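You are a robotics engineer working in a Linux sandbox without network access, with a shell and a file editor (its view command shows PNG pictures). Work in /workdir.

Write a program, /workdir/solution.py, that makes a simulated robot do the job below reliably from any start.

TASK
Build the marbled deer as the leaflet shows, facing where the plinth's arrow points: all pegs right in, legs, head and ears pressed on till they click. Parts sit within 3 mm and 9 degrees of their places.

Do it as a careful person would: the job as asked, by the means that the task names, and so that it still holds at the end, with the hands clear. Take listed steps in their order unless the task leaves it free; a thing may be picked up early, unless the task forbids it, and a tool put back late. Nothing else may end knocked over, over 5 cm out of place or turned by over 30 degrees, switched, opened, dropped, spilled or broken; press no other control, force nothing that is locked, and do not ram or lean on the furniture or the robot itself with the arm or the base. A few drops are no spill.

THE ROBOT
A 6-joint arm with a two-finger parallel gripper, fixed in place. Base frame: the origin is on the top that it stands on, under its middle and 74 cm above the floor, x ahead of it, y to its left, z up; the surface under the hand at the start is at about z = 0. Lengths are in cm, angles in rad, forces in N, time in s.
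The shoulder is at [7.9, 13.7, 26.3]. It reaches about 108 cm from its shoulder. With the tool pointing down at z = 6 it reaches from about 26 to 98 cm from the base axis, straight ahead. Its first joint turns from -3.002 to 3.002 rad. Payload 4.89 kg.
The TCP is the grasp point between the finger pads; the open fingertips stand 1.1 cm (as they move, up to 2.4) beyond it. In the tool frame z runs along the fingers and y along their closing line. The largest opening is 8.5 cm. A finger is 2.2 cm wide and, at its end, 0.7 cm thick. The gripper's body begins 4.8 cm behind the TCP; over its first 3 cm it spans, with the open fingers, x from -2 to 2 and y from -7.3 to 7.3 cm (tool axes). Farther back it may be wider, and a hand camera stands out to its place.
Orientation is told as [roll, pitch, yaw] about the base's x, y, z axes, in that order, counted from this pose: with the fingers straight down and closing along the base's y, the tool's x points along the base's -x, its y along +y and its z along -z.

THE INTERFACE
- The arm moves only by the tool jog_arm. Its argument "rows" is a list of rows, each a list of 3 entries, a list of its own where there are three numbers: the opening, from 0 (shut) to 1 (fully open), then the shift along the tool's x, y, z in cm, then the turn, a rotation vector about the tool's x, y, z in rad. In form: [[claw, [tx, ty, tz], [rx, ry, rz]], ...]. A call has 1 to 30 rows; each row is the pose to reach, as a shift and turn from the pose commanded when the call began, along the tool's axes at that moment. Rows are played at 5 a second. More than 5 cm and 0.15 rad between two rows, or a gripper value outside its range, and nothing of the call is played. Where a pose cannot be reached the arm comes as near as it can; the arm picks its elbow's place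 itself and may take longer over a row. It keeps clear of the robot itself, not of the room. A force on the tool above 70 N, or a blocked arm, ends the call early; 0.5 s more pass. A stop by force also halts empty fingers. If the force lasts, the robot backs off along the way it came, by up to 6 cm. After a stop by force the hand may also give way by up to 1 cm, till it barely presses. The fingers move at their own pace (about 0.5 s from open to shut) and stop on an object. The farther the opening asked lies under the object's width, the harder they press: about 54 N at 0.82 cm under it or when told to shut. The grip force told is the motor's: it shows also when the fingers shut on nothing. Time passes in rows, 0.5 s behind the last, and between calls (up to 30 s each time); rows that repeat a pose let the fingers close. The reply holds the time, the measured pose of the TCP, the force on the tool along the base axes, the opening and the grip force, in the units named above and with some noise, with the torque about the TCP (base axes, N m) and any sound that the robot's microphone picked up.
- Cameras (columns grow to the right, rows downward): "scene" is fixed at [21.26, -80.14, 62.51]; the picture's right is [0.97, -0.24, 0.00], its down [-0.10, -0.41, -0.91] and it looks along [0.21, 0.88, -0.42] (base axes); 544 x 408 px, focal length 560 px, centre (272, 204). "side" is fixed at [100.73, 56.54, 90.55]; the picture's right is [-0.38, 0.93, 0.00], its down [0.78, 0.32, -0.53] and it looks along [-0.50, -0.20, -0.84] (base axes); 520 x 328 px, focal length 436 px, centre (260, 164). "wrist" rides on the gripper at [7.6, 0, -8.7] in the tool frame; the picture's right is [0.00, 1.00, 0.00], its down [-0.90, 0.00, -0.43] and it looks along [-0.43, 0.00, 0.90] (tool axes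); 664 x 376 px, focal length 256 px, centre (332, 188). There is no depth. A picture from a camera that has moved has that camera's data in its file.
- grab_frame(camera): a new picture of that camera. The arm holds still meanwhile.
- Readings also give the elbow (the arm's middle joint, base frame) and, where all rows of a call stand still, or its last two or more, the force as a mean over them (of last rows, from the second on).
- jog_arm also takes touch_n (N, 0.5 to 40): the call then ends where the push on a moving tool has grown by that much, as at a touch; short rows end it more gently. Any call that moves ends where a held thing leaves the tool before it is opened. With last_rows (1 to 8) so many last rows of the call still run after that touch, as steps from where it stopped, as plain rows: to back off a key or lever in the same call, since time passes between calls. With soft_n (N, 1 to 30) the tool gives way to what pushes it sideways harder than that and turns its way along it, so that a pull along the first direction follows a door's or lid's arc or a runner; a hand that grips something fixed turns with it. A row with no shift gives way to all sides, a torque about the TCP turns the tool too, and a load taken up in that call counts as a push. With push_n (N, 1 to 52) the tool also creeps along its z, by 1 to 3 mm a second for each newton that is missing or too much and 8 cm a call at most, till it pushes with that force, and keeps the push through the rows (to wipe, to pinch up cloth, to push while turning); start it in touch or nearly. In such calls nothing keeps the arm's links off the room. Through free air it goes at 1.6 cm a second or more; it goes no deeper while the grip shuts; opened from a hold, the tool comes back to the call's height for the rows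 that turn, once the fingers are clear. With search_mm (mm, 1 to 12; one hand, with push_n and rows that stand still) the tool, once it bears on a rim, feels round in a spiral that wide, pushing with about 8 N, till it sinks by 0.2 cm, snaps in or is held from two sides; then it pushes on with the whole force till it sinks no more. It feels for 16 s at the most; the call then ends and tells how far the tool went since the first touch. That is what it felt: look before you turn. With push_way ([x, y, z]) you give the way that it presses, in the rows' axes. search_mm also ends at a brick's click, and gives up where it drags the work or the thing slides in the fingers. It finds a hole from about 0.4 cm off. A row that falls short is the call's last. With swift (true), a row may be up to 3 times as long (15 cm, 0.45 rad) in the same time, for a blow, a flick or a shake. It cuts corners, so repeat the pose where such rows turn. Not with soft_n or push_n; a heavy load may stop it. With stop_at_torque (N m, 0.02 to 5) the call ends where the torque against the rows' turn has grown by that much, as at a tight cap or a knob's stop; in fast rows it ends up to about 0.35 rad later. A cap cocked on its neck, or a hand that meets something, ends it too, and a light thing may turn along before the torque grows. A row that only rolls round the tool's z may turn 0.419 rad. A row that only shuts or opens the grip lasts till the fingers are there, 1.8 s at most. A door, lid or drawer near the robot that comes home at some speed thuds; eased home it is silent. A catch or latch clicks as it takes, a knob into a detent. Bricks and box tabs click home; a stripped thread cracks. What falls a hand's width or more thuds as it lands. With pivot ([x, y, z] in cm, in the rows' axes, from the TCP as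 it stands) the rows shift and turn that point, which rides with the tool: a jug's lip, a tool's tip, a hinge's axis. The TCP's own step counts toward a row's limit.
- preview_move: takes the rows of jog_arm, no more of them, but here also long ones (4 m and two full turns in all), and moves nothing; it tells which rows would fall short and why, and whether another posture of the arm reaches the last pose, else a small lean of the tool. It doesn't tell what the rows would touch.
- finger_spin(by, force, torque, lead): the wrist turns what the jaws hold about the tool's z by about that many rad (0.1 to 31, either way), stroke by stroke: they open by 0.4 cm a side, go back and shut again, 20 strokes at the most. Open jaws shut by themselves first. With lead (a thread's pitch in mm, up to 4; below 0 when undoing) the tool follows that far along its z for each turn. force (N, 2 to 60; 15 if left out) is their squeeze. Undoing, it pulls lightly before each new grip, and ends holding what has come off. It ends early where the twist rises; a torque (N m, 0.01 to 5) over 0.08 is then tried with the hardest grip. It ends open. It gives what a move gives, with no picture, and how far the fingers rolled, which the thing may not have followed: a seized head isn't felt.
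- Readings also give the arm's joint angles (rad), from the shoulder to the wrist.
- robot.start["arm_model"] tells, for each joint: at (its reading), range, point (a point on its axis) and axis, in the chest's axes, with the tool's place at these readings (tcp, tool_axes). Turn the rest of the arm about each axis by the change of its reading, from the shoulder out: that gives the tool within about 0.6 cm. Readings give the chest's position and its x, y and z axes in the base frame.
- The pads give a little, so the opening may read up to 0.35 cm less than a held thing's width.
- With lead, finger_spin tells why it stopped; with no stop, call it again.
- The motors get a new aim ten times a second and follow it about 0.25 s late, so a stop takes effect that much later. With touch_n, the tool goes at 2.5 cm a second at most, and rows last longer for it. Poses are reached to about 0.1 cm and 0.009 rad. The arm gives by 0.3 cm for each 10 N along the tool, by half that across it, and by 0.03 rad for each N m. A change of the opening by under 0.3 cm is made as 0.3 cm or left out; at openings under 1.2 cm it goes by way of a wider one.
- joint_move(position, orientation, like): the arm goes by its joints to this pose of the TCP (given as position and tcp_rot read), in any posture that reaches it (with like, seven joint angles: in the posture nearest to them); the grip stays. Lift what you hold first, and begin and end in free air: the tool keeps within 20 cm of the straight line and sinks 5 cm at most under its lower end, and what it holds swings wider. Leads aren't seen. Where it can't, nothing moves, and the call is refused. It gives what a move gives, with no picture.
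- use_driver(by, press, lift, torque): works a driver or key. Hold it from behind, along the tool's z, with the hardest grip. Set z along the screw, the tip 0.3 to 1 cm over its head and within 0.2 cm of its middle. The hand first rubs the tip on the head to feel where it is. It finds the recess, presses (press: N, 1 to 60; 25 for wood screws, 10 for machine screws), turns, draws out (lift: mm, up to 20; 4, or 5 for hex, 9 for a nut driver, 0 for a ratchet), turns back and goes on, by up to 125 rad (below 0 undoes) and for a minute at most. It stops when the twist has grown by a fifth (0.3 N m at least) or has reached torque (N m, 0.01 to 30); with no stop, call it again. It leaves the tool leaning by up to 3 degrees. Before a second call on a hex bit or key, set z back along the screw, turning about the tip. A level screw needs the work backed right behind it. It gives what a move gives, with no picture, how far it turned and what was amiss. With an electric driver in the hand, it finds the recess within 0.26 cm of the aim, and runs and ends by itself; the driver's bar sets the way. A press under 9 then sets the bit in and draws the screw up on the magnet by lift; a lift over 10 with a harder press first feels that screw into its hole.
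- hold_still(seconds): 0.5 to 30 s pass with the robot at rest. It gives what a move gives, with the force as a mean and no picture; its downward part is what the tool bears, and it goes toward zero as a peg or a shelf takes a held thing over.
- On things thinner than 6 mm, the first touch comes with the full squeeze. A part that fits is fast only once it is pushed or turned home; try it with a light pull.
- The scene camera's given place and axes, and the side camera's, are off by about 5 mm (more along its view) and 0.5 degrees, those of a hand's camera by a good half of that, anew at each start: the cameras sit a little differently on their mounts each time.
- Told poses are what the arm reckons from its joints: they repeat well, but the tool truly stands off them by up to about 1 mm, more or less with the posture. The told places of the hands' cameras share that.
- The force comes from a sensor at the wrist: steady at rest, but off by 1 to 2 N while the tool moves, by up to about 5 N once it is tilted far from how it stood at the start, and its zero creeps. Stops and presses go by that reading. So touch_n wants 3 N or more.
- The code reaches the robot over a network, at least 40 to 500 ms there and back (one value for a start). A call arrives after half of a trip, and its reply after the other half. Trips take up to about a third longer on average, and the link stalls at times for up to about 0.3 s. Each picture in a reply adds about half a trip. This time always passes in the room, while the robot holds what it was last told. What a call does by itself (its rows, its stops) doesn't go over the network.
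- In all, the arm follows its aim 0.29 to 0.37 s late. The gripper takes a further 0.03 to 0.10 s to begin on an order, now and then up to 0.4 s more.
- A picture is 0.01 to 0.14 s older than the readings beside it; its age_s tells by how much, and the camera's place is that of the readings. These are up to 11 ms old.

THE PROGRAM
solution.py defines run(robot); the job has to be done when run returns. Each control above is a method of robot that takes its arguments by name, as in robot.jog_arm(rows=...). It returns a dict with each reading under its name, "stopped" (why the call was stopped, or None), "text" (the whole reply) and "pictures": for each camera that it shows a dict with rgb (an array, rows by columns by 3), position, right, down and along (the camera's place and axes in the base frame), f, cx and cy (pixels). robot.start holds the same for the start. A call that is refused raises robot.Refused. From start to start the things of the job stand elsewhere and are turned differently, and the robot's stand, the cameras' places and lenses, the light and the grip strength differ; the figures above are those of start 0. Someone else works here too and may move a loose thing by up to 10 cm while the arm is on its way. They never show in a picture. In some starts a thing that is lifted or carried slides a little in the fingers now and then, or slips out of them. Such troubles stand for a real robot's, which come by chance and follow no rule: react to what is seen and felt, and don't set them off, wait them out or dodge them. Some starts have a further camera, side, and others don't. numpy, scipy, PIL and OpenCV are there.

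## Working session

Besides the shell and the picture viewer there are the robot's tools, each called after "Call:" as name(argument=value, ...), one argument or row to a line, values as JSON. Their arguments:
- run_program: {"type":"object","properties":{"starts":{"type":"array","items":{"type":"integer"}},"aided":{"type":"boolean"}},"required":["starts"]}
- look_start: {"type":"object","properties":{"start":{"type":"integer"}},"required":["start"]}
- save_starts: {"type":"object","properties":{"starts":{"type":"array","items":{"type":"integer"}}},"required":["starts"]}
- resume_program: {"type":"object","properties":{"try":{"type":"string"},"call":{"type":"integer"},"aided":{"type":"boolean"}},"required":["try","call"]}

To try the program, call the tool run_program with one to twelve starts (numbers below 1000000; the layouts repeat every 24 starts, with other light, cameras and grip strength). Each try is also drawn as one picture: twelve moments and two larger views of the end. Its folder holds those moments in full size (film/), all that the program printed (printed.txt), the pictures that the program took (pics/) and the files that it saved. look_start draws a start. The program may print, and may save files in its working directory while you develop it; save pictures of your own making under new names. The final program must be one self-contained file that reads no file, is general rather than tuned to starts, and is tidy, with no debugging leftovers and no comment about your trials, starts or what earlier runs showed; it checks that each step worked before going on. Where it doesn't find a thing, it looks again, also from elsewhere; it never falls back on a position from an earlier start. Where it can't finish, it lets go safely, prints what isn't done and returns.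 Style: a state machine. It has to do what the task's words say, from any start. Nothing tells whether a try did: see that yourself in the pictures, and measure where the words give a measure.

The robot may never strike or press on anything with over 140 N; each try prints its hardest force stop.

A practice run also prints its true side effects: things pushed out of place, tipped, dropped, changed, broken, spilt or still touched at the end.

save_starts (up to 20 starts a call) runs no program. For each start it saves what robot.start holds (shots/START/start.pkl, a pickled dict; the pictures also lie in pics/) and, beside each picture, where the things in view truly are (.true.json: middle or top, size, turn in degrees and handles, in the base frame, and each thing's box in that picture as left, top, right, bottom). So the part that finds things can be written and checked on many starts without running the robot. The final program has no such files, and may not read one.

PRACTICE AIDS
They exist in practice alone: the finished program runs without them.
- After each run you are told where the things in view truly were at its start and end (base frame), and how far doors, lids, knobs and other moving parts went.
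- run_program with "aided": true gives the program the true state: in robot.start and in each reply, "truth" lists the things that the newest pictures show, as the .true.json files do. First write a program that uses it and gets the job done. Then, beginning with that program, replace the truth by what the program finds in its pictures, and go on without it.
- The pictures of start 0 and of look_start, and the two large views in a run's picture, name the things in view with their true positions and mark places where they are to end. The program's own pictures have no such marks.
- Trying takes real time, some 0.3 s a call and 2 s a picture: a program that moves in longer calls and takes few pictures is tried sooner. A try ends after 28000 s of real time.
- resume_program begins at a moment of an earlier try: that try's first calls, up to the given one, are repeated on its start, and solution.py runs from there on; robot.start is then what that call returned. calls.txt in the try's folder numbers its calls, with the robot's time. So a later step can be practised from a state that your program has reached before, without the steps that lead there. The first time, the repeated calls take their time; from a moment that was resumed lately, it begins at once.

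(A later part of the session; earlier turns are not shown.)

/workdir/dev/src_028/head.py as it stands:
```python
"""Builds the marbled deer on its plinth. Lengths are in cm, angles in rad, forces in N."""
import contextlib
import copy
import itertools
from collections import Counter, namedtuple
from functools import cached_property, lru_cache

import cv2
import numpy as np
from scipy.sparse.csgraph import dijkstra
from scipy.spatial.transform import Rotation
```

```bash
cd /workdir; sed -n 518,560p dev/src/l_builder.py; cat dev/src/k_scout.py
```

```text
    def measure(self, step, views):
        """How a built part sits: its pose in the plinth's axes."""
        table, shape = self.table, SHAPES[step.kind]
        whole = self.find_deer(views, step.name, shape.moved(table.seat(step)).solids)
        seat = whole.pose @ table.built[step.onto] @ step.seat
        screens = table.surroundings() + table.deer([name for name in table.built if name != step.name]).moved(whole.pose).solids
        best = fit(shape, seat, views, PLAY_IN_FIT if step.clicks and step.name not in self.unsure else LOOSE_IN_FIT, NEAR + FINE, screens)
        for out in (0.5, 1.0, 1.5) if best.score < SURE else ():
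            other = fit(shape, seat @ frame(-step.way * out), views, 2 * LOOSE_IN_FIT, WIDE, screens)
            best = other if other.score > best.score + 0.1 else best
        log("CHECK", step.name, best.score, best.seen, twist(seat, best.pose), "deer", whole.score)
        snap("check", [(v, shape, best.pose, screens) for v in views[-2:]])
        return best._replace(pose=inverse(whole.pose) @ best.pose)

    def sits_well(self, step, result):
        """Whether a part is right in; a level peg gets one push in any case unless it is well within the mark."""
        middle = frame(SHAPES[step.kind].middle)
        off = twist(self.table.built[step.onto] @ step.seat @ middle, result.pose @ middle)
        mark = 0.12 if step.way[2] == 0 and not self.presses[step.name] else 0.2
        return -off[:3] @ step.way < mark or step.clicks and step.name not in self.unsure

    def settle_up(self, step, result):
        """Notes how a part was found to sit; returns the state that puts it right, if it needs that."""
        table = self.table
        if result.score < DOUBTFUL - 0.1 and (step.name in self.unsure or not step.clicks):
            del table.built[step.name]
            self.step, self.focus = step, table.plinth[:3, 3]
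            raise Trouble(f"the {step.name} is not in its place")
        if result.score > DOUBTFUL:
            table.built[step.name] = result.pose
        if not self.sits_well(step, result):
            self.unsure.add(step.name)
        if step.name in self.unsure and self.presses[step.name] < MOST_PRESSES:
            return self.poke if step.way[2] == 0 else self.press
        return None


def run(robot):
    builder = Builder(robot)
    builder.run(builder.survey)
# ---------------------------------------------------------------- looking round

ON_TABLE = np.array([1.0, 1.0, 0.1, 0.004, 0.004, 0.2])
ARM_ERROR = np.array([0.08, 0.08, 0.06, 0.003, 0.003, 0.004])
LOOKOUT_HEIGHT = 45.0
UNKNOWN_GROUND = box((-150, -150, 0), (150, 150, 9.5), "none")
SURE, DOUBTFUL = 0.75, 0.5


class Scout:
    """Moves the hand about, and finds out with its camera how things lie."""

    def __init__(self, robot):
        self.hand, self.table = Hand(robot), Table()
        self.held, self.wary, self.pads = None, True, []

    def balls(self):
        """Balls that fill the open hand, or the hand and what it holds."""
        if self.held is None:
            return hand_balls(FULL_WIDTH)
        return np.r_[hand_balls(self.hand.width), [np.r_[solid.middle, 0.9 * solid.radius] for solid in self.held.solids]]

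    def obstacles(self):
        """What the hand has to keep clear of: while it is wary, a part may be anywhere on the table."""
        return self.table.solids() + [UNKNOWN_GROUND] * self.wary

    def travel(self, T, opening=FULL_WIDTH, then=()):
        """Goes to T if there is a free way and the poses after it are in reach, and returns whether it did; empty fingers go to that opening."""
        hand, empty = self.hand, self.held is None
        floor = LOOKOUT_HEIGHT - 4 if self.table.leaflet is None else 12.5 * empty
        poses = route(hand.aim, T, hand_balls(opening) if empty else self.balls(), self.obstacles(), floor)
        if poses is None or not hand.reaches(poses + list(then)):
            log("no way", poses is not None)
            return False
        hand.opening = opening if empty else hand.opening
        hand.go(poses)
        return True

    def climb(self, height):
        """Works the hand upward from wherever it is; returns whether it has moved."""
        poses = climb(self.hand.aim, height, self.balls(), self.obstacles())
        if len(poses) > 1:
            self.hand.go(poses, touch_n=6)
        return len(poses) > 1

    def rise(self, height):
        """Lifts the hand to at least that height and points it down."""
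        here = self.hand.aim
        if here[2, 3] > height - 0.5 and lean(here) < 0.8:
            return
        poses = [shifted(upright(here, max(height, here[2, 3]) + up), inward(here[:3, 3]) * by) for by in (0, 6, 12, 22) for up in (0, 8, 16)]
        if not any(self.travel(pose) for pose in itertools.compress(poses, clearance(poses, self.balls(), self.obstacles()) > 1.5)):
            self.climb(height)

    def look(self):
        view = self.hand.look()
        return view.behind(arm_screens(view.holder)[:-1] if self.held is None else [solid.moved(view.holder) for solid in self.held.solids])

    def look_at(self, place, distance, earlier=(), slant=0.0, screens=(), towards=None):
        """A picture of a place, from another side than the earlier views or along towards."""
        mount = self.hand.camera.mount
        poses, distances, slants = viewpoints(place, distance + np.array([0, 3, 7, 13, 22]), (-0.4, 0, 0.25, 0.5, 0.75), mount)
        gaps = clearance(poses, self.balls(), self.obstacles())
        sights = (poses @ mount)[:, :3, 2]
        cost = 0.25 * np.abs(np.nan_to_num(joints(poses)) - joints(self.hand.aim)).max(1) + 0.15 * (distances - distance) + 1.5 * np.abs(slants - slant)
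        for view in earlier:
            cost += 3 * ramp(sights @ unit(place - view.pose[:3, 3]), 0.8, 1.0)
        if towards is not None:
            cost += 6 * (1 - sights @ towards)
        some = sorted(np.flatnonzero(gaps > 1.2), key=lambda i: cost[i])[:60]
        poses = poses[sorted(some, key=lambda i: cost[i] + 4 * hidden_share((poses[i] @ mount)[:3, 3], place, 1.5, screens))[:8]]
        if not (any(map(self.travel, poses)) or len(poses) and self.climb(30) and any(map(self.travel, poses))):
            raise NoWay("there is no way to a place to look from")
        return self.look()

    # ------------------------------------------------------------ the fixtures

    def hover(self, place):
        """Takes the hand high above a place, or near there."""
        above = frame(place * [1, 1, 0] + LOOKOUT_HEIGHT * Z, turn(Z * polar(place)[1]) @ HAND_DOWN)
        if not any(self.travel(shifted(above, inward(place) * by)) for by in (0, 5, 10, 16)):
            raise NoWay("the plinth seems out of reach")

    def look_round(self):
        """Three pictures to all sides of the hand, and those of the fixed cameras."""
        hand, views, q = self.hand, [], joints(self.hand.aim)
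        for roll in np.array([2.1, 0, -2.1]) * np.sign(q[5] + 1e-6):
            hand.go(by_joints(hand.aim, links(np.r_[q[:5], roll][None])[0][0]))
            views.append(self.look())
        return views + [hand.look_from(name) for name in hand.fixed_cameras]

    def find_fixtures(self):
        """Finds the plinth, the leaflet and the wall; returns the pictures taken."""
        hand, table = self.hand, self.table
        self.climb(LOOKOUT_HEIGHT)
        self.find_pads()
        views = self.look_round()
        place, vote = find_dark_disc(views)
        log("disc", place, vote)
        if vote < 0.4:
            raise Trouble("the plinth is not in sight")
        self.hover(place)
        views = [view for view in views if view.camera is hand.camera] + self.look_round()
        matches = recognise(["plinth"], place, views, [], tries=6)
        leaflet, vote = find_leaflet(views, place)
        log("plinth", matches[0].score, matches[0].pose[:3, 3], "leaflet", leaflet.score, vote)
        if not matches or vote < 0.3:
            raise Trouble("the plinth and the leaflet can't be made out")
        table.plinth, table.leaflet = matches[0].pose, Thing("leaflet", leaflet.pose)
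        table.walls = [box((-25, 12, 0), (80, 40, 150), "none").moved(leaflet.pose)]
        for side in (-1, 1):
            views.append(self.look_at(carry(leaflet.pose, (10 * side, 5, 22)), 35, slant=0.6, towards=leaflet.pose[:3, :3] @ unit([0, 1, -0.6])))
        leaflet, vote = find_leaflet(views, place)
        wall, wall_vote = find_wall(views, leaflet.pose)
        log("leaflet", leaflet.score, vote, "wall", wall_vote, twist(leaflet.pose, wall)[[1, 5]])
        table.leaflet.pose = leaflet.pose
        if wall_vote > 0.1:
            table.walls = [box((-150, -0.5, 0), (150, 40, 150), "none").moved(wall)]
        return [view for view in views if view.camera is hand.camera]

    def find_pads(self):
        """Finds roughly where the camera truly sits, from how the pads show in it."""
        hand, camera, self.pads, found = self.hand, self.hand.camera, [], []
        for width in (2.5, FULL_WIDTH):
            hand.set_opening(width)
            view = hand.look().bare
            view.screens = []
            self.pads.append([pad_shape(hand.width), np.eye(4), [view], [0.01] * 3 + [1e-3] * 3])
        for offset in itertools.product((0, -0.25, 0.25, -0.5, 0.5), (0, -0.3, 0.3), (0, -0.45, 0.45)):
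            camera.mount = camera.told @ frame(offset)
            calibrate(camera, [[shape, np.eye(4), views, spread] for shape, _, views, spread in self.pads], (6, 4, 3, 2, 1.5, 1))
            found.append((np.mean([fit(shape, T, views, spread, (1,)).score for shape, T, views, spread in self.pads]), camera.mount))
        camera.mount = max(found, key=lambda entry: entry[0])[1]
        log("pads", max(entry[0] for entry in found), twist(camera.told, camera.mount))

    def calibrate(self, distance, earlier):
        """Finds where the camera truly sits, from the pads and from the plinth seen from all sides."""
        hand, table, views = self.hand, self.table, []
        for slant in (0, 0, 0, 0.4):
            views.append(self.look_at(carry(table.plinth, 1.6 * Z), distance, views, slant, table.surroundings()))
        screened = [view.behind(table.surroundings()) for view in views + earlier]
        start = recognise(["plinth"], table.plinth[:3, 3], views, table.surroundings(), tries=6, most_views=4)[0].pose
        start, arrow = along_arrow(fit(table.deer(), start, screened, ON_TABLE, WIDE).pose, screened)
        start = fit(table.deer(), start, screened, ON_TABLE, WIDE).pose
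        plinth = [table.deer(), shifted(start, -Z * start[2, 3]), screened, [1, 1, 0.004, 0.003, 0.003, 0.2]]
        calibrate(hand.camera, self.pads + [plinth], NEAR + FINE)
        result = fit(table.deer(), plinth[1], screened, ON_TABLE, FINE)
        log("camera", twist(hand.camera.told, hand.camera.mount), "plinth", result.score, result.pose[:3, 3], "arrow", arrow)
        snap("calib", [(v, table.deer(), result.pose) for v in screened[:4]])
        if min(result.score, arrow) < DOUBTFUL:
            raise Trouble("the plinth and its arrow can't be made out")
        table.plinth = result.pose
        return views

    def follow_plinth(self):
        """Makes sure that the plinth still stands where it did, and finds it anew if it has been moved."""
        table, screens = self.table, self.table.surroundings()
        views = [self.look_at(table.plinth[:3, 3], 32, slant=0.5, screens=screens)]
        if fit(table.deer(), table.plinth, views, ARM_ERROR, NEAR, screens).score > DOUBTFUL + 0.1:
            return
        self.hover(table.plinth[:3, 3])
        place, views = find_dark_disc(self.look_round())[0], []
        if np.linalg.norm(place - table.plinth[:3, 3]) > 15:
            place = table.plinth[:3, 3]
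        for _ in range(3):
            views.append(self.look_at(place, 32 if len(table.built) > 3 else 22, views, 0.4, screens))
        places = [table.plinth[:3, 3]] + [match.pose[:3, 3] for match in recognise(["plinth"], place, views, screens, tries=6)[:2]]
        starts = [frame(place, turn(Z * angle) @ table.plinth[:3, :3]) for place in places for angle in (0, -0.3, 0.3, -0.6, 0.6, -0.9, 0.9)]
        best = max((fit(table.deer(), start, views, ON_TABLE, WIDE + FINE, screens) for start in starts), key=lambda result: result.score)
        log("plinth anew", best.score, twist(table.plinth, best.pose))
        if best.score < DOUBTFUL:
            raise Trouble("the deer can't be made out")
        table.plinth = best.pose

    # ------------------------------------------------------------ the loose things

    def make_out(self, kinds, place, views, screens, **options):
        """The best matches at a place; next to the block or the plinth a part may be raised and turned anyhow."""
        matches = recognise(kinds, place, views, screens, **options)
        for rests, enough in ((raised, 0.9), (tumbled, 0.8)):
            best = max([match.score for match in matches], default=0)
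            if kinds != ["block"] and best < enough and (self.table.is_uneven(place) or rests is tumbled and 0.35 < best < 0.65):
                matches += recognise(kinds, place, views, screens, rests, **options)
        return sorted(matches, key=merit, reverse=True)

    def identify(self, colour, place, views):
        """Notes the thing of that colour at a place, if there is one; adds pictures until two near ones show it."""
        table = self.table
        kinds = sorted({kind for kind in table.wanted() if MAIN_COLOUR[kind] == colour})
        screens, radius = table.solids(), min(SHAPES[kind].radius for kind in kinds)
        for _ in range(2):
            near = [view for view in views if np.linalg.norm(view.pose[:3, 3] - place) < 28 + 2 * radius]
            near = [patch.view for patch in best_patches(place, radius, near, screens, 2)] if near else []
            if len(near) < 2 or unit(place - near[0].pose[:3, 3]) @ unit(place - near[1].pose[:3, 3]) > 0.93:
                views.append(self.look_at(place, 20 + radius, near[:1], screens=screens))
        matches = self.make_out(kinds, place, views, screens)
        log("spot", colour, place.round(), [(m.kind, round(float(m.score), 2), round(float(m.pose[2, 2]), 1)) for m in matches[:2]])
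        if matches and matches[0].score > DOUBTFUL - 0.1:
            table.add(Thing(*matches[0]))

    def sort_out(self, views, tried, least_vote):
        """Goes through the spots of colour that nothing known explains, while things of that colour are missing or in doubt."""
        table, ground = self.table, self.table.ground(0.6)
        for colour in SIGNS:
            while any(MAIN_COLOUR[kind] == colour for kind in table.missing(SURE)):
                needed = least_vote if any(MAIN_COLOUR[kind] == colour for kind in table.missing(DOUBTFUL)) else 0.65
                places = [place for place, vote in find_spots(views, colour, ground, table.explaining(colour)) if vote > needed
                          and all(other != colour or np.linalg.norm((place - where)[:2]) > 2 for other, where in tried)]
                if not places:
                    break
                tried.append((colour, places[0]))
                with contextlib.suppress(NoWay):
                    self.identify(colour, places[0], views)

    def search(self, views, focus, least_vote):
        """Finds the missing things: in these views, and then in new ones, farther and farther from the focus."""
        table, tried = self.table, []
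        places = table.ground(4) + Z
        places = places[np.argsort(np.linalg.norm(places - focus, axis=1))]
        while True:
            self.sort_out(views, tried, least_vote)
            screens = table.solids()
            seen = sum(view.shows(places, screens) * (np.linalg.norm(places - view.pose[:3, 3], axis=1) < 60) for view in views)
            places = places[np.zeros(len(places)) + seen < 2]
            if not len(places) or not table.missing(0):
                return
            log("search", places[0].round(), table.missing(0))
            with contextlib.suppress(NoWay):
                for _ in range(2):
                    views.append(self.look_at(places[0], 32, views[-1:], slant=-0.4, screens=screens))
            places = places[np.linalg.norm(places - places[0], axis=1) > 14]

    def look_again(self, focus, least_vote):
        """Looks round a place anew, forgets the things that have gone from where they were, and finds the missing ones."""
        table, views, gone = self.table, [], []
        self.rise(13)
        self.wary = True
        self.follow_plinth()
        for _ in range(3):
            views.append(self.look_at(focus * [1, 1, 0], 33, views, slant=-0.2, screens=table.deer_solids()))
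        for thing in list(table.things):
            screens = table.solids(thing)
            patches = best_patches(thing.place, thing.shape.radius + 2, views, screens, 2)
            if len(patches) == 2 and np.linalg.norm((thing.place - focus)[:2]) < 25:
                result = refine(thing.kind, thing.pose, [patch.view for patch in patches], screens, FINE)
                if judge(thing.kind, result, patches).score < 0.45:
                    log("gone", thing.kind)
                    table.things.remove(thing)
                    gone.append(Thing(thing.kind, thing.pose, 0.0))
        self.search(views, focus, least_vote)
        for thing in gone:
            table.add(thing)
        self.wary = False

    def inspect(self, part):
        """Looks closely at a loose part until it is clear what it is and how it lies; returns the pictures."""
        table, place = self.table, part.place
        screens, distance = table.solids(part), 12.5 + 0.9 * part.shape.radius
        kinds = sorted({kind for kind in table.wanted() if MAIN_COLOUR[kind] == MAIN_COLOUR[part.kind]} | {part.kind})
        views = [self.look_at(place, distance, screens=screens)]
        if part.score > DOUBTFUL and refine(part.kind, part.pose, views, screens, WIDE).score < 0.3:
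            table.things.remove(part)
            raise Trouble(f"the {part.kind} is no longer where it was")
        hints, front = [part], heading(part.pose[:3, 1] if abs(part.pose[2, 1]) < 0.7 else part.pose[:3, 0])
        for side in (None, front, front + np.pi, front + np.pi / 2):
            towards = None if side is None else turn(Z * side) @ unit([1, 0, -0.7])
            views.append(self.look_at(place, distance, views, 0.3 if side is None else 0.6, screens, towards))
            matches = self.make_out(kinds, place, views, screens, most_views=len(views), hints=hints)
            best = matches[0] if matches else Match(part.kind, part.pose, 0.0)
            rivals = [match for match in matches if differ(match, best)][:1]
            log("inspect", best.kind, best.score, best.pose[2].round(2), [(m.kind, round(float(m.score), 2), round(float(m.pose[2, 2]), 1)) for m in rivals])
            if best.score < 0.3 or best.score > SURE and all((merit(best) - merit(rival)) * len(views) > 0.16 for rival in rivals):
                break
            hints = [best] + rivals
        snap("inspect", [(v, SHAPES[best.kind], best.pose, screens) for v in views])
        table.things.remove(part)
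        if best.score < DOUBTFUL:
            raise Trouble(f"the {part.kind} can't be made out where it was")
        part.kind, part.pose, part.score = best.kind, best.pose, 1 + best.score
        table.add(part)
        for thing in table.things:
            if thing is not part and min(solid.gap(part.place) for solid in thing.solids) < 8:
                result = refine(thing.kind, thing.pose, views, table.solids(thing), WIDE)
                log("   next to", thing.kind, result.score, result.seen, twist(thing.pose, result.pose).round(2))
                thing.pose = result.pose if result.score > 0.65 and result.seen > 100 else thing.pose
        return views
```

```bash
cd /workdir; cat dev/src/f_hand.py dev/src/j_table.py dev/src/b_parts.py
```

```text
# ---------------------------------------------------------------- driving the robot

class Trouble(Exception):
    """A step did not go as planned."""


class NoWay(Trouble):
    """The hand can't get to a pose; it has not moved."""


def tool_pose(reading):
    return frame(reading["position"], Rotation.from_euler("xyz", reading["tcp_rot"]).as_matrix() @ HAND_DOWN)


def camera_pose(picture):
    u, _, v = np.linalg.svd(np.c_[picture["right"], picture["down"], picture["along"]])
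    return frame(picture["position"], u @ v)


class Hand:
    """The robot's controls, in terms of hand poses in the base frame."""

    def __init__(self, robot):
        self.robot, self.reading = robot, robot.start
        self.pose = self.aim = tool_pose(robot.start)
        self.camera = Camera(inverse(self.pose) @ camera_pose(robot.start["pictures"]["wrist"]))
        self.fixed_cameras = [name for name in robot.start["pictures"] if name != "wrist"]
        self.opening = FULL_WIDTH
        self.clicks = 0

    @property
    def width(self):
        return float(np.clip(self.reading["width"], 0, FULL_WIDTH))

    @property
    def holds(self):
        return self.width > self.opening + 0.3

    def note(self, reading):
        self.reading, self.pose = reading, tool_pose(reading)
        heard = reading["text"].partition("heard:")[2]
        self.clicks += "snap" in heard or "click" in heard

    def play(self, poses, rest=0, **options):
        """Goes through the poses and rests at the last; returns why it stopped early, or None."""
        poses = list(poses) + [poses[-1]] * rest
        while poses:
            rows, last = [], np.zeros(6)
            while poses and len(rows) < 30 and np.linalg.norm(last[3:]) < 1.5:
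                goal = twist(self.aim, poses[0])
                n = int(np.ceil(max(np.linalg.norm(goal[:3] - last[:3]) / 4.8, np.linalg.norm(goal[3:] - last[3:]) / 0.145, 1e-6)))
                last = last + (goal - last) / n
                rows.append([self.opening / FULL_WIDTH, last[:3].tolist(), last[3:].tolist()])
                poses = poses[n == 1:]
            self.note(self.robot.jog_arm(rows=rows, **options))
            stopped = self.reading["stopped"] or ("out of reach" if "out of reach" in self.reading["text"] else None)
            if stopped and "on the row's line" in stopped:
                way = self.aim[:3, :3] @ unit(last[:3])
                self.aim = shifted(self.aim, way * ((self.pose - self.aim)[:3, 3] @ way))
            elif stopped or "push_n" in options:
                self.aim = self.pose
            else:
                self.aim = self.aim @ frame(last[:3], last[3:])
            if stopped and "left the tool" in stopped:
                raise Trouble("the part slipped out of the fingers")
            if stopped:
                return stopped
        return None

    def reaches(self, poses):
        """Whether the robot says that it can go through the poses, as far as they lie within less than a full turn."""
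        rows = [np.zeros(6)]
        for pose in poses:
            row = twist(self.aim, pose)
            other = row[3:] * (1 - 2 * np.pi / max(np.linalg.norm(row[3:]), 1e-9))
            row[3:] = min(row[3:].copy(), other, key=lambda vector: np.linalg.norm(vector - rows[-1][3:]))
            if np.linalg.norm(row[3:]) > 5:
                break
            rows.append(row)
        some = [rows[i] for i in np.linspace(len(rows) - 1, 0, min(len(rows), 30)).astype(int)[::-1]]
        try:
            return "fall short" not in self.robot.preview_move(rows=[[1, row[:3].tolist(), row[3:].tolist()] for row in some])["text"]
        except self.robot.Refused:
            return True

    def go(self, poses, **options):
        """A move through free air."""
        stopped = self.play(poses, **options)
        if stopped:
            raise Trouble(f"a move was cut short: {stopped}")
        if apart(self.aim, self.pose)[0] > 0.3:
            self.aim = self.pose

    def move(self, T, pace=2.0):
        self.go(straight(self.aim, T, pace))

    def settle(self, T, pace=1.0):
        """Goes to T and takes out what the arm falls short of it."""
        self.move(T, pace)
        distance, angle = apart(self.pose, T)
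        if distance > 0.08 or angle > 0.012:
            self.go([T @ inverse(self.pose) @ self.aim])

    def feel(self, shift, force, pace):
        """Moves straight by the shift until it meets that force; returns whether it did."""
        return self.play(straight(self.aim, shifted(self.aim, shift), pace), touch_n=force) is not None

    def touch_down(self, width):
        """Lowers the open fingers to the table, and lifts them by as much as they swing forward in closing to that width."""
        self.feel(-Z * (tip_height(self.pose, self.width) + 0.2), 3, 0.06)
        log("touched down", tip_height(self.pose, self.width))
        swing = tip_height(self.pose, self.width) - tip_height(self.pose, width)
        self.move(shifted(self.aim, Z * (self.pose[2, 3] - self.aim[2, 3] + swing + 0.03)))

    def push(self, way, force, rows, **options):
        """Presses along a way with that force."""
        self.play([self.aim], rest=rows, push_n=force, push_way=(way @ self.aim[:3, :3]).tolist(), **options)

    def rest(self):
        """The force on the tool as it stands still."""
        self.play([self.aim], rest=2)
        return np.array(self.reading.get("mean force", self.reading["force"]))

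    def set_opening(self, width, gently=False):
        width = float(np.clip(width, 0, FULL_WIDTH))
        if gently:
            steps = np.linspace(self.opening, width, int(abs(width - self.opening) / 0.35) + 2)[1:]
            self.note(self.robot.jog_arm(rows=[[w / FULL_WIDTH, [0, 0, 0], [0, 0, 0]] for w in steps[-28:]]))
        self.opening = width
        self.play([self.aim], rest=1)

    def look(self):
        picture = self.robot.grab_frame(camera="wrist")["pictures"]["wrist"]
        self.pose = camera_pose(picture) @ inverse(self.camera.told)
        view = View(picture, self.pose, self.camera, [solid.moved(self.pose) for solid in finger_screens(self.width)])
        view.bare = view.moved(inverse(self.pose))
        return view

    def look_from(self, name):
        picture = self.robot.grab_frame(camera=name)["pictures"][name]
        return View(picture, camera_pose(picture), Camera(np.eye(4)), arm_screens(self.pose))
# ---------------------------------------------------------------- what is known of the table

SEATS = {"plinth": np.eye(4)}
for _step in STEPS:
    SEATS[_step.name] = SEATS[_step.onto] @ _step.seat
KINDS = {"plinth": "plinth", **{step.name: step.kind for step in STEPS}}


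class Thing:
    """A loose thing, where it was last seen, and how well it was made out there."""

    def __init__(self, kind, pose, score=1.0):
        self.kind, self.pose, self.score = kind, pose, score
        self.snags, self.stopovers, self.at_ease = 0, 0, False

    @property
    def shape(self):
        return SHAPES[self.kind]

    @property
    def place(self):
        return carry(self.pose, self.shape.middle)

    @property
    def lying(self):
        """Its pose, put right on the table if it is about there."""
        level = underside(self.kind, self.pose)
        return shifted(self.pose, -Z * level * (level < 0.25))

    @property
    def solids(self):
        return self.shape.moved(self.pose).solids


def family(kind):
    return kind.split()[-1]


class Table:
    """The loose things, the fixtures, and the deer as far as it is built."""

    def __init__(self):
        self.things, self.walls, self.known_top = [], [], []
        self.plinth = self.leaflet = None
        self.built = {"plinth": np.eye(4)}

    def due(self):
        return [step for step in STEPS if step.name not in self.built]

    def wanted(self):
        """The kinds of the things that should be lying loose, each as often as it is there."""
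        return ["block"] + [step.kind for step in self.due()]

    def like(self, kind):
        return [thing for thing in self.things if family(thing.kind) == family(kind)]

    def share(self, kind):
        return sum(family(other) == family(kind) for other in self.wanted())

    def missing(self, score):
        """The kinds of which too few have been made out that well."""
        return sorted({kind for kind in self.wanted() if sum(thing.score >= score for thing in self.like(kind)) < self.share(kind)})

    def add(self, thing):
        """Notes a thing; where that makes one too many of its kind, the least certain goes."""
        self.things.append(thing)
        self.known_top.append(thing.place)
        if len(self.like(thing.kind)) > self.share(thing.kind):
            self.things.remove(min(self.like(thing.kind), key=lambda other: other.score))

    def is_uneven(self, place):
        return min(solid.gap(place * [1, 1, 0]) for solid in self.solids() if is_support(solid)) < 4

    def explaining(self, colour):
        """The known solids that account for a patch of that colour in a picture."""
        return [solid for solid in self.solids() if not is_support(solid) or solid.colour == colour]

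    def ground(self, step):
        """Places all over the table round the plinth, within the arm's reach."""
        steps = np.arange(-56, 57, step)
        places = self.plinth[:3, 3] * [1, 1, 0] + np.stack(np.meshgrid(steps, steps, [0]), -1).reshape(-1, 3)
        x, y, _ = carry(inverse(self.leaflet.pose), places).T
        return places[(np.min([solid.gap(places + Z) for solid in self.walls + STAND], 0) > 1) & ((np.abs(x) > 21) | (y < -9.5))
                      & (np.linalg.norm(places - self.plinth[:3, 3], axis=1) < 56) & (np.linalg.norm(places[:, :2] - BASE[:2], axis=1) < 102)]

    def deer(self, names=None):
        """The built parts, or those of them that are named, in the plinth's axes."""
        names = self.built if names is None else names
        return sum((SHAPES[KINDS[name]].moved(self.built[name]) for name in names), Shape())

    def seat(self, step):
        return self.plinth @ self.built[step.onto] @ step.seat

    def deer_solids(self, without=None):
        return self.deer([name for name in self.built if name != without]).moved(self.plinth).solids

    def surroundings(self, without=None):
        return self.walls + [solid for thing in self.things + [self.leaflet] if thing not in (without, None) for solid in thing.solids]

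    def solids(self, without=None):
        return self.surroundings(without) + ([] if self.plinth is None else self.deer_solids())

    def growth(self, step=None):
        """The solids that the deer gains before that step, or in all."""
        steps = itertools.takewhile(lambda other: other is not step, self.due())
        return [solid for other in steps for solid in SHAPES[other.kind].moved(self.plinth @ SEATS[other.name]).solids]

    def foreseen(self, step, without):
        """What will stand round a part when that step has come."""
        kinds = {"block", "leaflet"} | {other.kind for other in itertools.dropwhile(lambda other: other is not step, STEPS)}
        things = [thing for thing in self.things + [self.leaflet] if thing.kind in kinds and thing is not without]
        return self.walls + self.deer_solids() + self.growth(step) + [solid for thing in things for solid in thing.solids]

    def free_spots(self, without=None, count=2):
        """Roomy places within easy reach, on the part of the table where things have been seen to lie."""
        hull = cv2.convexHull(np.array(self.known_top, np.float32)[:, :2].copy())
        (left, near), (right, far) = hull.min((0, 1)), hull.max((0, 1))
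        spots = np.array([(x, y, 0) for x in np.arange(left, right, 2) for y in np.arange(near, far, 2)
                          if cv2.pointPolygonTest(hull, (float(x), float(y)), True) > -3])
        solids = self.solids(without) + self.growth() + STAND
        room, tall = (np.min([solid.gap(spots + height * Z) for solid in solids], 0) for height in (2, 15))
        merit = np.minimum(room, 10) + 0.3 * np.minimum(tall, 22) - 0.4 * np.maximum(np.abs(np.linalg.norm(spots[:, :2] - BASE[:2], axis=1) - 60) - 12, 0)
        chosen = []
        for i in np.argsort(-merit):
            if len(chosen) < count and room[i] > 4.5 and all(np.linalg.norm(spots[i] - other) > 10 for other in chosen):
                chosen.append(spots[i])
        return chosen


def viewpoints(place, distances, slants, mount):
    """Hand poses whose camera looks at a place, with the distance and the slant of each."""
    poses, notes = [], []
    for distance, slant, yaw in itertools.product(distances, slants, np.radians(np.arange(0, 360, 15))):
        R = turn(Z * yaw) @ HAND_DOWN @ turn(-Y * slant)
        poses.append(frame(place - R @ (mount[:3, 3] + distance * mount[:3, 2]), R))
        notes.append((distance, slant))
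    return np.array(poses), *np.transpose(notes)


def hidden_share(eye, place, radius, screens):
    """How much of a ball round a place the screens hide from an eye."""
    points = place + radius * np.array([0 * X, X, -X, Y, -Y, Z])
    return np.mean(first_hit(screens, eye, points - eye) < 1)
# ---------------------------------------------------------------- the parts
# Each is modelled as it stands in the deer: z up, its front toward -y.

def side_socket(size, middle, level, half, way):
    """The mouth of a level socket in a blob of this size (a, b, c, power) whose middle is at that height."""
    a, b, c, power = size
    across, deep = (a, b) if way[1] else (b, a)
    points = []
    for u, v in half * np.array([(1, -1), (1, 0), (1, 1), (0, 1), (-1, 1), (-1, 0), (-1, -1), (0, -1)]):
        full = (1 - abs((level + v - middle) / c) ** power) ** (2 / power)
        points.append(way * deep * np.sqrt(full - (u / across) ** 2) + np.cross(Z, way) * u + Z * (level + v))
    return Mark(points, way, "hole")


def soft_cylinder(radius, low, high, colour, edge=0.06):
    small = radius - edge
    return lathe([(small, small, low), (radius, radius, low + edge), (radius, radius, high - edge), (small, small, high)], colour, 24)


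def plinth_shape():
    disc = lathe([(6.49, 6.49, 0), (6.49, 6.49, 1.26), (6.11, 6.11, 1.64)], "black", 64)
    pegs = [peg(0.45, 1.56, "black", root=0).at((side * 2.1, 0, 1.64)) for side in (-1, 1)]
    return Shape([disc] + pegs, [Mark([[0, -5.94, 1.66], [1.34, -3.98, 1.66], [-1.34, -3.98, 1.66]], Z, "pink")])


def leg_shape():
    shin = blob(1.816, 2.024, 2.885, "blue", 4.09, -0.713, 0.809, rims=(0, -1)).at((0, 0, 2.057))
    pin = lathe([(0.505, 0.505, 4.37), (0.505, 0.505, 5.665), (0.405, 0.405, 5.765)], "white", 20)
    toes = [blob(0.761, 1.017, 0.833, "black", 3.18, -0.712, n=24).at((side * 0.689, -1.948, 0.6)) for side in (-1, 1)]
    return Shape([shin, pin] + toes, [Mark(square(0.458), -Z, "hole")])


def body_shape():
    size, middle = (4.105, 2.817, 4.028, 2.79), 2.88
    belly = ring(1.516, 1.258, 0, 16)
    belly = np.c_[belly[:, 0], -size[1] * np.sqrt(1 - (belly[:, 0] / size[0]) ** 2 - np.abs(belly[:, 1] / size[2]) ** size[3]), belly[:, 1] + middle]
    trunk = blob(*size[:3], "pink", size[3], -middle / size[2], n=48).at((0, 0, middle))
    sockets = [side_socket(size, middle, 2.2, 0.458, Y)] + [side_socket(size, middle, 4.293, 0.458, way) for way in (X, -X)]
    return Shape([trunk, peg(0.605, 2.565, "white").at((0, 0, 6.6))], sockets + [Mark(belly, -Y, "white")])


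def head_shape():
    size, middle = (4.517, 2.912, 3.541, 2.754), 3.144
    solids = [blob(*size[:3], "pink", size[3], -middle / size[2], n=48).at((0, 0, middle))]
    marks = [side_socket(size, middle, 2.552, 0.456, -Y)]
    for side in (-1, 1):
        for x, z in ((3.21, 6.518), (1.254, 6.773)):
            solids.append(soft_cylinder(0.848, z - 1.8, z, "pink", 0.09).at((side * x, 0, 0)))
            marks.append(Mark(square(0.36, z) + side * x * X, Z, "hole"))
        solids.append(blob(0.353, 0.256, 0.472, "black", n=16).at((side * 1.903, -2.565, 4.266)))
    return Shape(solids, marks)


def arm_shape():
    return Shape([blob(1.162, 1.312, 2.511, "blue", 2.872).at((0, 0, 2.765)),
                  peg(0.458, 1.58, "white").at((-1.1, 0, 3.974), -Y * np.pi / 2),
                  blob(0.899, 1.059, 0.8, "black", 2.99, -0.864, n=24).at((0, 0, 0.691))])


def muzzle_shape():
    return Shape([blob(1.822, 1.126, 1.366, "white", 2.79, -0.858).at((0, 0, 1.172)),
                  peg(0.46, 1.623, "white").at((0, 1.0, 1.15), -X * np.pi / 2),
                  blob(0.633, 0.355, 0.494, "black", n=24).at((0, -1.012, 1.557))])


def tail_shape():
    return Shape([blob(1.116, 1.27, 1.148, "white", 2.5, -0.699).at((0, 0, 0.802)),
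                  peg(0.46, 1.66, "white").at((0, -1.1, 0.985), X * np.pi / 2)])


def collar_shape():
    lens = lathe([(radius, radius, z) for radius, z in ((2.1, 0), (2.49, 0.19), (2.49, 0.66), (1.8, 0.79), (0.8, 0.89))], "teal", 48)
    disc = Solid(lens.points, "teal", lines=rim(ring(2.49, 2.49, 0.66, 48), Z))
    bell = blob(0.568, 0.568, 0.568, "gold", low=-0.95, n=24).at((0, -2.906, 0.547))
    return Shape([disc, bell], [Mark(square(0.615, 0.89), Z, "gap"), Mark(square(0.615), -Z, "gap")])


def leaf_frame(side):
    return frame((side * 1.188, 0, 1.73), side * 0.728 * Y)


def ear_shape(side):
    leaf = leaf_frame(side)
    patch = ring(0.533, 1.295, 0, 16)
    return Shape([blob(1.057, 0.611, 2.003, "blue").moved(leaf), peg(0.358, 1.14, "white", root=0).at(axes=X * np.pi),
                  soft_cylinder(0.664, 0, 0.667, "blue"), blob(0.599, 0.211, 1.342, "white", n=24).at((0, -0.426, 0.111)).moved(leaf)],
                 [Mark(np.c_[patch[:, 0], np.full(16, -0.5), patch[:, 1] + 0.262], -Y, "white").moved(leaf)])


def ear_hull(side):
    """An ear as it meets the table and the pads: its leaf has eight sides."""
    up = np.linspace(-np.pi / 2, np.pi / 2, 9)
    leaf = lathe(np.c_[1.057 * np.cos(up), 0.611 * np.cos(up), 2.003 * np.sin(up)], "blue", 8)
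    return Shape([leaf.moved(leaf_frame(side))] + ear_shape(side).solids[1:3])


def antler_shape():
    rods = [((0, 0.55), (0, 2.949), 0.469), ((0, 2.949), (1.218, 5.642), 0.475),
            ((0.061, 3.377), (2.013, 4.128), 0.394), ((0.637, 4.031), (-0.277, 5.636), 0.398)]
    solids = [rod((a[0], 0, a[1]), (b[0], 0, b[1]), radius, "gold") for a, b, radius in rods]
    return Shape([solids[0], peg(0.35, 1.14, "gold", root=0).at(axes=X * np.pi), soft_cylinder(0.669, 0, 0.46, "gold", 0.02)] + solids[1:])


def block_shape():
    rails = [Solid(box((-12, front, 0), (12, back, top), "wood").points, "wood", BOX_FACES,
                   rim(np.array([[12, front, top], [12, back, top], [-12, back, top], [-12, front, top]]), Z))
             for front, back, top in ((-5.19, -1.19, 2.36), (1.32, 5.32, 1.96))]
    return Shape(rails + [box((-12, -1.5, 0), (12, 1.6, 0.4), "wood")], [Mark(ring(1.372, 1.372, 2.36, 24) + (side * 6, -3.19, 0), Z, "hole") for side in (-1, 1)])


def leaflet_shape():
    profile = [(-9.84, 0), (5.3, 26.1), (5.6, 25.9), (-9.3, 0)]
    faces = np.r_[BOX_FACES, [unit([0, -1, 0.58]), unit([0, 1, -0.58])]]
    return Shape([Solid([(x, y, z) for x in (-21, 21) for y, z in profile], "white", faces)])


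SHAPES = {"plinth": plinth_shape(), "leg": leg_shape(), "body": body_shape(), "head": head_shape(), "arm": arm_shape(),
          "muzzle": muzzle_shape(), "tail": tail_shape(), "collar": collar_shape(), "left ear": ear_shape(1),
          "right ear": ear_shape(-1), "antler": antler_shape(), "block": block_shape(), "leaflet": leaflet_shape()}
HULLS = {**SHAPES, "left ear": ear_hull(1), "right ear": ear_hull(-1)}

# A step puts a part of that kind at its seat on the part of an earlier step. It goes in along way, on a line
# through peg (both in the part's axes), for depth cm from where peg and socket meet; some parts click at the end.
Step = namedtuple("Step", "name kind onto seat way depth clicks peg", defaults=[0 * Z])
HALF_TURN = Z * np.pi
STEPS = [
    Step("left leg", "leg", "plinth", frame((2.1, 0, 1.64)), -Z, 1.56, True),
    Step("right leg", "leg", "plinth", frame((-2.1, 0, 1.64)), -Z, 1.56, True),
    Step("body", "body", "plinth", frame((0, 0, 6.03)), -Z, 1.39, False),
    Step("left arm", "arm", "body", frame((5.15, 0, 0.317)), -X, 1.55, False, 3.974 * Z),
    Step("right arm", "arm", "body", frame((-5.15, 0, 0.317), HALF_TURN), -X, 1.55, False, 3.974 * Z),
    Step("tail", "tail", "body", frame((0, 4.0, 1.217)), -Y, 1.55, False, 0.985 * Z),
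    Step("collar", "collar", "body", frame((0, 0, 6.65)), -Z, 2.5, False),
    Step("head", "head", "body", frame((0, 0, 7.5)), -Z, 1.65, True),
    Step("left ear", "left ear", "head", frame((3.21, 0, 6.518)), -Z, 1.14, True),
    Step("right ear", "right ear", "head", frame((-3.21, 0, 6.518)), -Z, 1.14, True),
    Step("left antler", "antler", "head", frame((1.254, 0, 6.773)), -Z, 1.14, False),
    Step("right antler", "antler", "head", frame((-1.254, 0, 6.773), HALF_TURN), -Z, 1.14, False),
    Step("muzzle", "muzzle", "head", frame((0, -3.97, 1.4)), Y, 1.55, False, 1.15 * Z),
]
```

```bash
cd /workdir; ls runs | tail -22; cat dev/brief.py | head -40; grep -n "push" runs/028*140*/log.txt | head -40
```

```text
026_start124
026_start127
026_start128
026_start129
026_start130
026_start131
026_start132
026_start133
027_start122
027_start127
027_start130
027_start132
028_start134
028_start135
028_start136
028_start137
028_start138
028_start139
028_start140
028_start141
028_start142
028_start143
"""brief.py RUNGLOB : one compact account per run"""
import sys,glob,re
for d in sorted(glob.glob(f'/workdir/runs/{sys.argv[1]}*')):
    out=[]; probes=0
    def flush():
        global probes
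        if probes: out.append(f'probes×{probes}'); probes=0
    for l in open(d+'/log.txt'):
        m=re.match(r'\[(\d+)\] (.*)',l)
        if not m: continue
        n,t=m.groups()
        if t.startswith('probe'): probes+=1
        elif t.startswith('====='): flush(); out.append('| '+''.join(w[0] if i==0 and w in('left','right') else w for i,w in enumerate(t.split()[1:-1]))+'@'+n)
        elif t.startswith('TROUBLE'): flush(); out.append(f'[{n} {t[8:110]}]')
        elif t.startswith('nudge'): out.append(f'nudge@{n}')
        elif t.startswith('stopover'): out.append('stop?')
        elif t.startswith('SLID'): out.append('slid')
        elif t.startswith('gone'): out.append(t)
        elif t.startswith('END'): flush(); out.append('| '+t)
        elif t.startswith('   !') and 'snap' not in t and 'click' not in t and not t.startswith("   !  ['stops"): out.append(f'<{n} {t[4:90].strip()}>')
    print(d.split('/')[-1],' '.join(out))
69:[216] push 20 0.099
71:[217] push 30 0.019
96:[300] push 20 0.069
97:[301] push 30 0.049
99:[302] push 38 -0.031
226:[735] push 20 0.458
228:[736] push 30 0.018
255:[796] push 20 -0.13
274:[846] push 20 -0.806
275:[847] push 30 -2.212
276:[848] push 38 -2.396
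277:[849] push 45 -3.717
278:[850] push 52 -9.249
317:[1022] push 20 -0.15
```

```bash
cd /workdir; cat dev/build.py; cat dev/main_dev.py; cat dev/devkit.py | head -80; cat dev/lib.py
```

```text
#!/usr/bin/env python3
"""build.py final | dev [main.py] [resume.pkl] [last=N]"""
import sys,glob,re,base64,os
src=['/workdir/dev/src/head.py']+sorted(glob.glob('/workdir/dev/src/?_*.py'))
text='\n\n'.join(open(f).read().strip('\n')+'\n' for f in src)
if sys.argv[1]=='final':
    text=''.join(l for l in text.splitlines(True) if not re.match(r'\s*(log|snap|keep)\(',l))
else:
    res='None'; main=None; last=99
    for a in sys.argv[2:]:
        if a.endswith('.pkl'): res=repr((int(os.path.basename(a)[1:5]),base64.b64encode(open(a,'rb').read()).decode()))
        elif a.startswith('last='): last=int(a[5:])
        else: main=a
    text+='\n\n'+open('/workdir/dev/devkit.py').read()+f'\n_RESUME={res}\n_LAST={last}\n'+open('/workdir/dev/'+(main or 'main_dev.py')).read()
compile(text,'solution.py','exec')
open('/workdir/solution.py','w').write(text); print(len(text.splitlines()),'lines')
def run(robot):
    if _RESUME:
        _STATE['n'] = _RESUME[0]
        import base64
        b = _thaw(_pickle.loads(base64.b64decode(_RESUME[1])), {}); b.hand.robot = _Recorder(robot); b.step = None
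        for p in b.pads: p[2] = []
        first = b.choose
    else:
        b = Builder(_Recorder(robot)); first = b.survey
    if _LAST < 99: del STEPS[_LAST:]
    globals()["MOST_TROUBLES"] = 7
    b.run(first)
    log('END', round(_time.time() - _STATE['t0']), dict(b.troubles), sorted(b.unsure))
# ---- development only
import pickle as _pickle, time as _time, os as _os, traceback as _tb, sys as _sys
np.set_printoptions(precision=3, suppress=True, linewidth=200)
_STATE = dict(n=0, t0=_time.time(), snaps=0)
def log(*a):
    with open("log.txt", "a") as f:
        print(f"[{_STATE['n']}]", *[round(float(x), 3) if isinstance(x, (float, np.floating)) else x for x in a], file=f)
def _draw(view, shape, T, screens=(), size=280):
    e = outline(shape, T, view, screens, 1.5); o, w = find_edges(view, e, 1.)
    P = np.clip(view.project(carry(T, shape.points)), 0, view.size); c = (P.min(0) + P.max(0)) / 2; h = max(np.ptp(P, axis=0).max() / 2 + 10, 25); k = size / (2 * h)
    M = np.array([[-k, 0, size / 2 + k * c[0]], [0, -k, size / 2 + k * c[1]]])
    im = cv2.warpAffine(np.clip(view.rgb * view.grey, 0, 255).astype(np.uint8)[:, :, ::-1].copy(), M, (size, size), flags=cv2.INTER_CUBIC)
    for p, oo, ww in zip(e.pixels @ M[:, :2].T + M[:, 2], o, w):
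        cv2.circle(im, tuple((p * 8).round().astype(int)), 5, (0, 255, 0) if abs(oo) < .7 and ww > .15 else (0, 0, 255), -1, cv2.LINE_AA, 3)
    return im
def snap(label, items):
    if not items: return
    im = np.hstack([_draw(*i) for i in items])
    cv2.putText(im, f"{_STATE['n']} {label}", (3, 14), 0, .5, (0, 255, 255), 1)
    _STATE['snaps'] += 1
    cv2.imwrite(f"s{_STATE['n']:04d}_{label}.jpg", im, [1, 90])
def _slim(r):
    r = dict(r); r['pictures'] = {k: dict(p, rgb=cv2.imencode('.png', np.asarray(p['rgb']))[1]) for k, p in r.get('pictures', {}).items()}
    return r
class _Recorder:
    def __init__(s, robot):
        s.robot, s.start, s.Refused = robot, robot.start, robot.Refused
        s.f = open("replies.pkl", "wb"); _pickle.dump((_STATE['n'], 'start', {}, _slim(robot.start)), s.f)
    def __getattr__(s, name):
        def call(**kw):
            r = getattr(s.robot, name)(**kw); _STATE['n'] += 1
            _pickle.dump((_STATE['n'], name, kw, _slim(r)), s.f); s.f.flush()
            if name not in ('grab_frame', 'preview_move'):
                known = ('stopped in', 'time_s', 'position', 'tcp_rot', 'force', 'mean force', 'torque', 'width', 'finger_force', 'joint', 'elbow', 'chest')
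                extra = [l for l in r['text'].split('\n') if not l.startswith(known)]
                opts = {k: (np.round(v, 2).tolist()) for k, v in kw.items() if k != 'rows'}
                with open("calls.log", "a") as f:
                    print(f"[{_STATE['n']}] t={r.get('time_s')} {name} {len(kw.get('rows', []))} {opts or ''} p={r.get('position')} F={r.get('mean force', r.get('force'))} M={r.get('torque')} w={r.get('width')} g={r.get('finger_force')} {(r['stopped'] or '')[:60]} {extra or ''}", file=f)
                if extra or r['stopped'] and not opts: log('   !', (r['stopped'] or '')[:80], extra)
            if name == 'preview_move' and 'fall short' in r['text']: log('   preview', r['text'][r['text'].index('('):][:90])
            return r
        return call
def keep(builder, label):
    robot, builder.hand.robot = builder.hand.robot, None
    try: _pickle.dump(_freeze(builder), open(f"k{_STATE['n']:04d}_{label.replace(' ', '_')}.pkl", "wb"))
    finally: builder.hand.robot = robot
def _freeze(o):
    if isinstance(o, View): return None
    if isinstance(o, tuple) and hasattr(o, '_fields'): return ('@nt', type(o).__name__, [_freeze(x) for x in o])
    if isinstance(o, list): return [_freeze(x) for x in o]
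    if isinstance(o, Counter): return o
    if isinstance(o, dict): return {k: _freeze(v) for k, v in o.items() if k not in ('pictures', 'truth')}
    if type(o).__name__ in ('Builder', 'Scout', 'Shape', 'Mark', 'Hand', 'Table', 'Thing', 'Camera', 'Solid'): return ('@obj', type(o).__name__, _freeze(o.__dict__), id(o))
    return o
def _thaw(o, seen):
    if isinstance(o, tuple) and o and isinstance(o[0], str) and o[0] == '@nt': return globals()[o[1]](*[_thaw(x, seen) for x in o[2]])
    if isinstance(o, tuple) and o and isinstance(o[0], str) and o[0] == '@obj':
        if o[3] not in seen:
            x = seen[o[3]] = object.__new__(globals()[o[1]]); x.__dict__.update(_thaw(o[2], seen))
        return seen[o[3]]
    if isinstance(o, list): return [_thaw(x, seen) for x in o]
    if isinstance(o, Counter): return o
    if isinstance(o, dict): return {k: _thaw(v, seen) for k, v in o.items()}
    return o
def truth_things(truth):
    out = []
    for t in truth:
        kind = {'collar': 'collar', 'ear': 'left ear'}.get(t['name'].split()[-1], t['name'].split()[-1])
        if kind not in SHAPES: continue
        R = turn(Z * np.radians(t['yaw'])); sh = SHAPES[kind]
        if t['tilt'] > 20: R = R @ turn(X * np.pi / 2)
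        T = frame(np.array(t['centre']) - R @ sh.middle, R)
        if kind == 'leaflet': T = frame(np.array(t['centre']) * [1, 1, 0], R)
        if t['tilt'] == 0 and kind != 'antler': T[2, 3] = 0
        out.append(Thing(kind, T))
    return out
import glob,pickle,sys,os,inspect,time
import types
for f in ['head']+sorted(os.path.basename(x)[:-3] for x in glob.glob('/workdir/dev/src/?_*.py')):
    p=f'/workdir/dev/src/{f}.py'; exec(compile(open(p).read(),p,'exec'))
np.set_printoptions(precision=3,suppress=True,linewidth=170)
def grid(ims,n):
    h=max(i.shape[0] for i in ims);w=max(i.shape[1] for i in ims);r=(len(ims)+n-1)//n
    o=np.zeros((r*h,n*w,3),np.uint8)
    for k,i in enumerate(ims): o[k//n*h:k//n*h+i.shape[0],k%n*w:k%n*w+i.shape[1]]=i
    return o
def draw(view,shape,T,screens=(),size=300,label='',half=None):
    e=outline(shape,T,view,screens,1.5); o,w=find_edges(view,e,1.)
    P=view.project(carry(T,shape.points)); P=np.clip(P,0,view.size); c=(P.min(0)+P.max(0))/2; h=half or max(np.ptp(P,axis=0).max()/2+8,20); k=size/(2*h)
    M=np.array([[-k,0,size/2+k*c[0]],[0,-k,size/2+k*c[1]]])
    im=cv2.warpAffine(np.clip(view.rgb*view.grey,0,255).astype(np.uint8)[:,:,::-1].copy(),M,(size,size),flags=cv2.INTER_CUBIC)
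    for p,oo,ww in zip(e.pixels@M[:,:2].T+M[:,2],o,w):
        col=(0,255,0) if abs(oo)<.7 and ww>.15 else (0,0,255)
        cv2.circle(im,tuple((p*8).round().astype(int)),5,col,-1,cv2.LINE_AA,3)
    cv2.putText(im,label,(3,12),0,.42,(0,255,255),1)
    return im
exec(compile(open('/workdir/dev/devkit.py').read(),'/workdir/dev/devkit.py','exec'))
def log(*a): print(*[round(float(x),3) if isinstance(x,(float,np.floating)) else x for x in a])
def replies(run):
    d=glob.glob(f'/workdir/runs/{run}*')[0]; out=[]
    with open(d+'/replies.pkl','rb') as f:
        while True:
            try: out.append(pickle.load(f))
            except EOFError: break
    return d,out
thaw=lambda p:_thaw(pickle.load(open(p,'rb')),{})
class Replay:
    """Plays back a run's replies from call n on."""
    class Refused(Exception): pass
    def __init__(s,run,n=0):
        s.d,R=replies(run); s.R={r[0]:r for r in R}; s.n=n; _STATE['n']=n
        s.start=s.full(min(s.R)) if min(s.R)==0 else None
    def full(s,n):
        r=dict(s.R[n][3]); k=n-min(s.R)
        r['pictures']={c:dict(p,rgb=cv2.imdecode(p['rgb'],1)) for c,p in r['pictures'].items()}
        return r
    def __getattr__(s,name):
        def call(**kw):
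            s.n+=1; _STATE['n']=s.n
            if s.n not in s.R or s.R[s.n][1]!=name: raise EOFError(f'replay diverges at {s.n}: {name}')
            return s.full(s.n)
        return call
def resumed(run,label):
    d=glob.glob(f'/workdir/runs/{run}*')[0]; f=sorted(glob.glob(f'{d}/k*{label}*.pkl'))[0]
    b=thaw(f); b.hand.robot=Replay(run,int(os.path.basename(f)[1:5])); return b
os.makedirs('/tmp/rp',exist_ok=True); os.chdir('/tmp/rp')
import json
def shot_truth(s):
    tr={}
    for f in glob.glob(f'/workdir/shots/{s}/pics/*.true.json'):
        for t in json.load(open(f))['things']: tr[t['name']+str(t['centre'])]=t
    return list(tr.values())
def run_views(run):
    """all pictures of a run as (n, camera name, View), and the truth"""
    rp=Replay(run); hand=Hand(rp); out=[]; tr={}; reading=rp.start
    for n in sorted(rp.R):
        r=rp.full(n)
        for t in r.get('truth',[]): tr[t['name']+str(np.round(t['centre']))]=t
        if 'position' in r: reading=r
        for c,p in r['pictures'].items():
            if c=='wrist':
                H=camera_pose(p)@inverse(hand.camera.told); v=View(p,H,hand.camera,[s.moved(H) for s in finger_screens(min(reading['width'],8.5))]+arm_screens(H)[:-1])
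            else: v=View(p,camera_pose(p),Camera(np.eye(4)),arm_screens(tool_pose(reading)))
            v.hand=tool_pose(reading); out.append((n,c,v))
    return out,list(tr.values())
def bgr(v): return np.clip(v.rgb*v.grey,0,255).astype(np.uint8)[:,:,::-1].copy()
def survey_data(run,upto=100):
    """wrist views (calibrated), kept scout, truth"""
    d=glob.glob(f'/workdir/runs/{run}*')[0]; b=thaw(sorted(glob.glob(d+'/k*survey*.pkl'))[0]); rp=Replay(run); V=[]; w=8.5
    for n in sorted(rp.R):
        if n>upto: break
        r=rp.R[n][3]; w=min(r.get('width',w),8.5)
        if 'wrist' in r['pictures'] and n>6:
            p=rp.full(n)['pictures']['wrist']; H=camera_pose(p)@inverse(b.hand.camera.told)
            v=View(p,H,b.hand.camera,[s.moved(H) for s in finger_screens(w)]+arm_screens(H)[:-1]); v.n=n; V.append(v)
    return V,b,pickle.load(open(d+'/truth.pkl','rb'))
def crop(v,place,r,size=200):
    c=v.project(np.array(place,float)); h=r*v.f/((place-v.pose[:3,3])@v.pose[:3,2]); k=size/(2*h)
    return cv2.warpAffine(bgr(v),np.array([[-k,0,size/2+k*c[0]],[0,-k,size/2+k*c[1]]]),(size,size),flags=cv2.INTER_CUBIC)
def views_of(run,b,a,z):
    rp=Replay(run); V=[]; w=8.5
    for n in sorted(rp.R):
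        r=rp.R[n][3]; w=min(r.get('width',w),8.5)
        if a<=n<=z and 'wrist' in r['pictures']:
            p=rp.full(n)['pictures']['wrist']; H=camera_pose(p)@inverse(b.hand.camera.told)
            v=View(p,H,b.hand.camera,[s.moved(H) for s in finger_screens(w)]+arm_screens(H)[:-1]); v.n=n; V.append(v)
    return V
```

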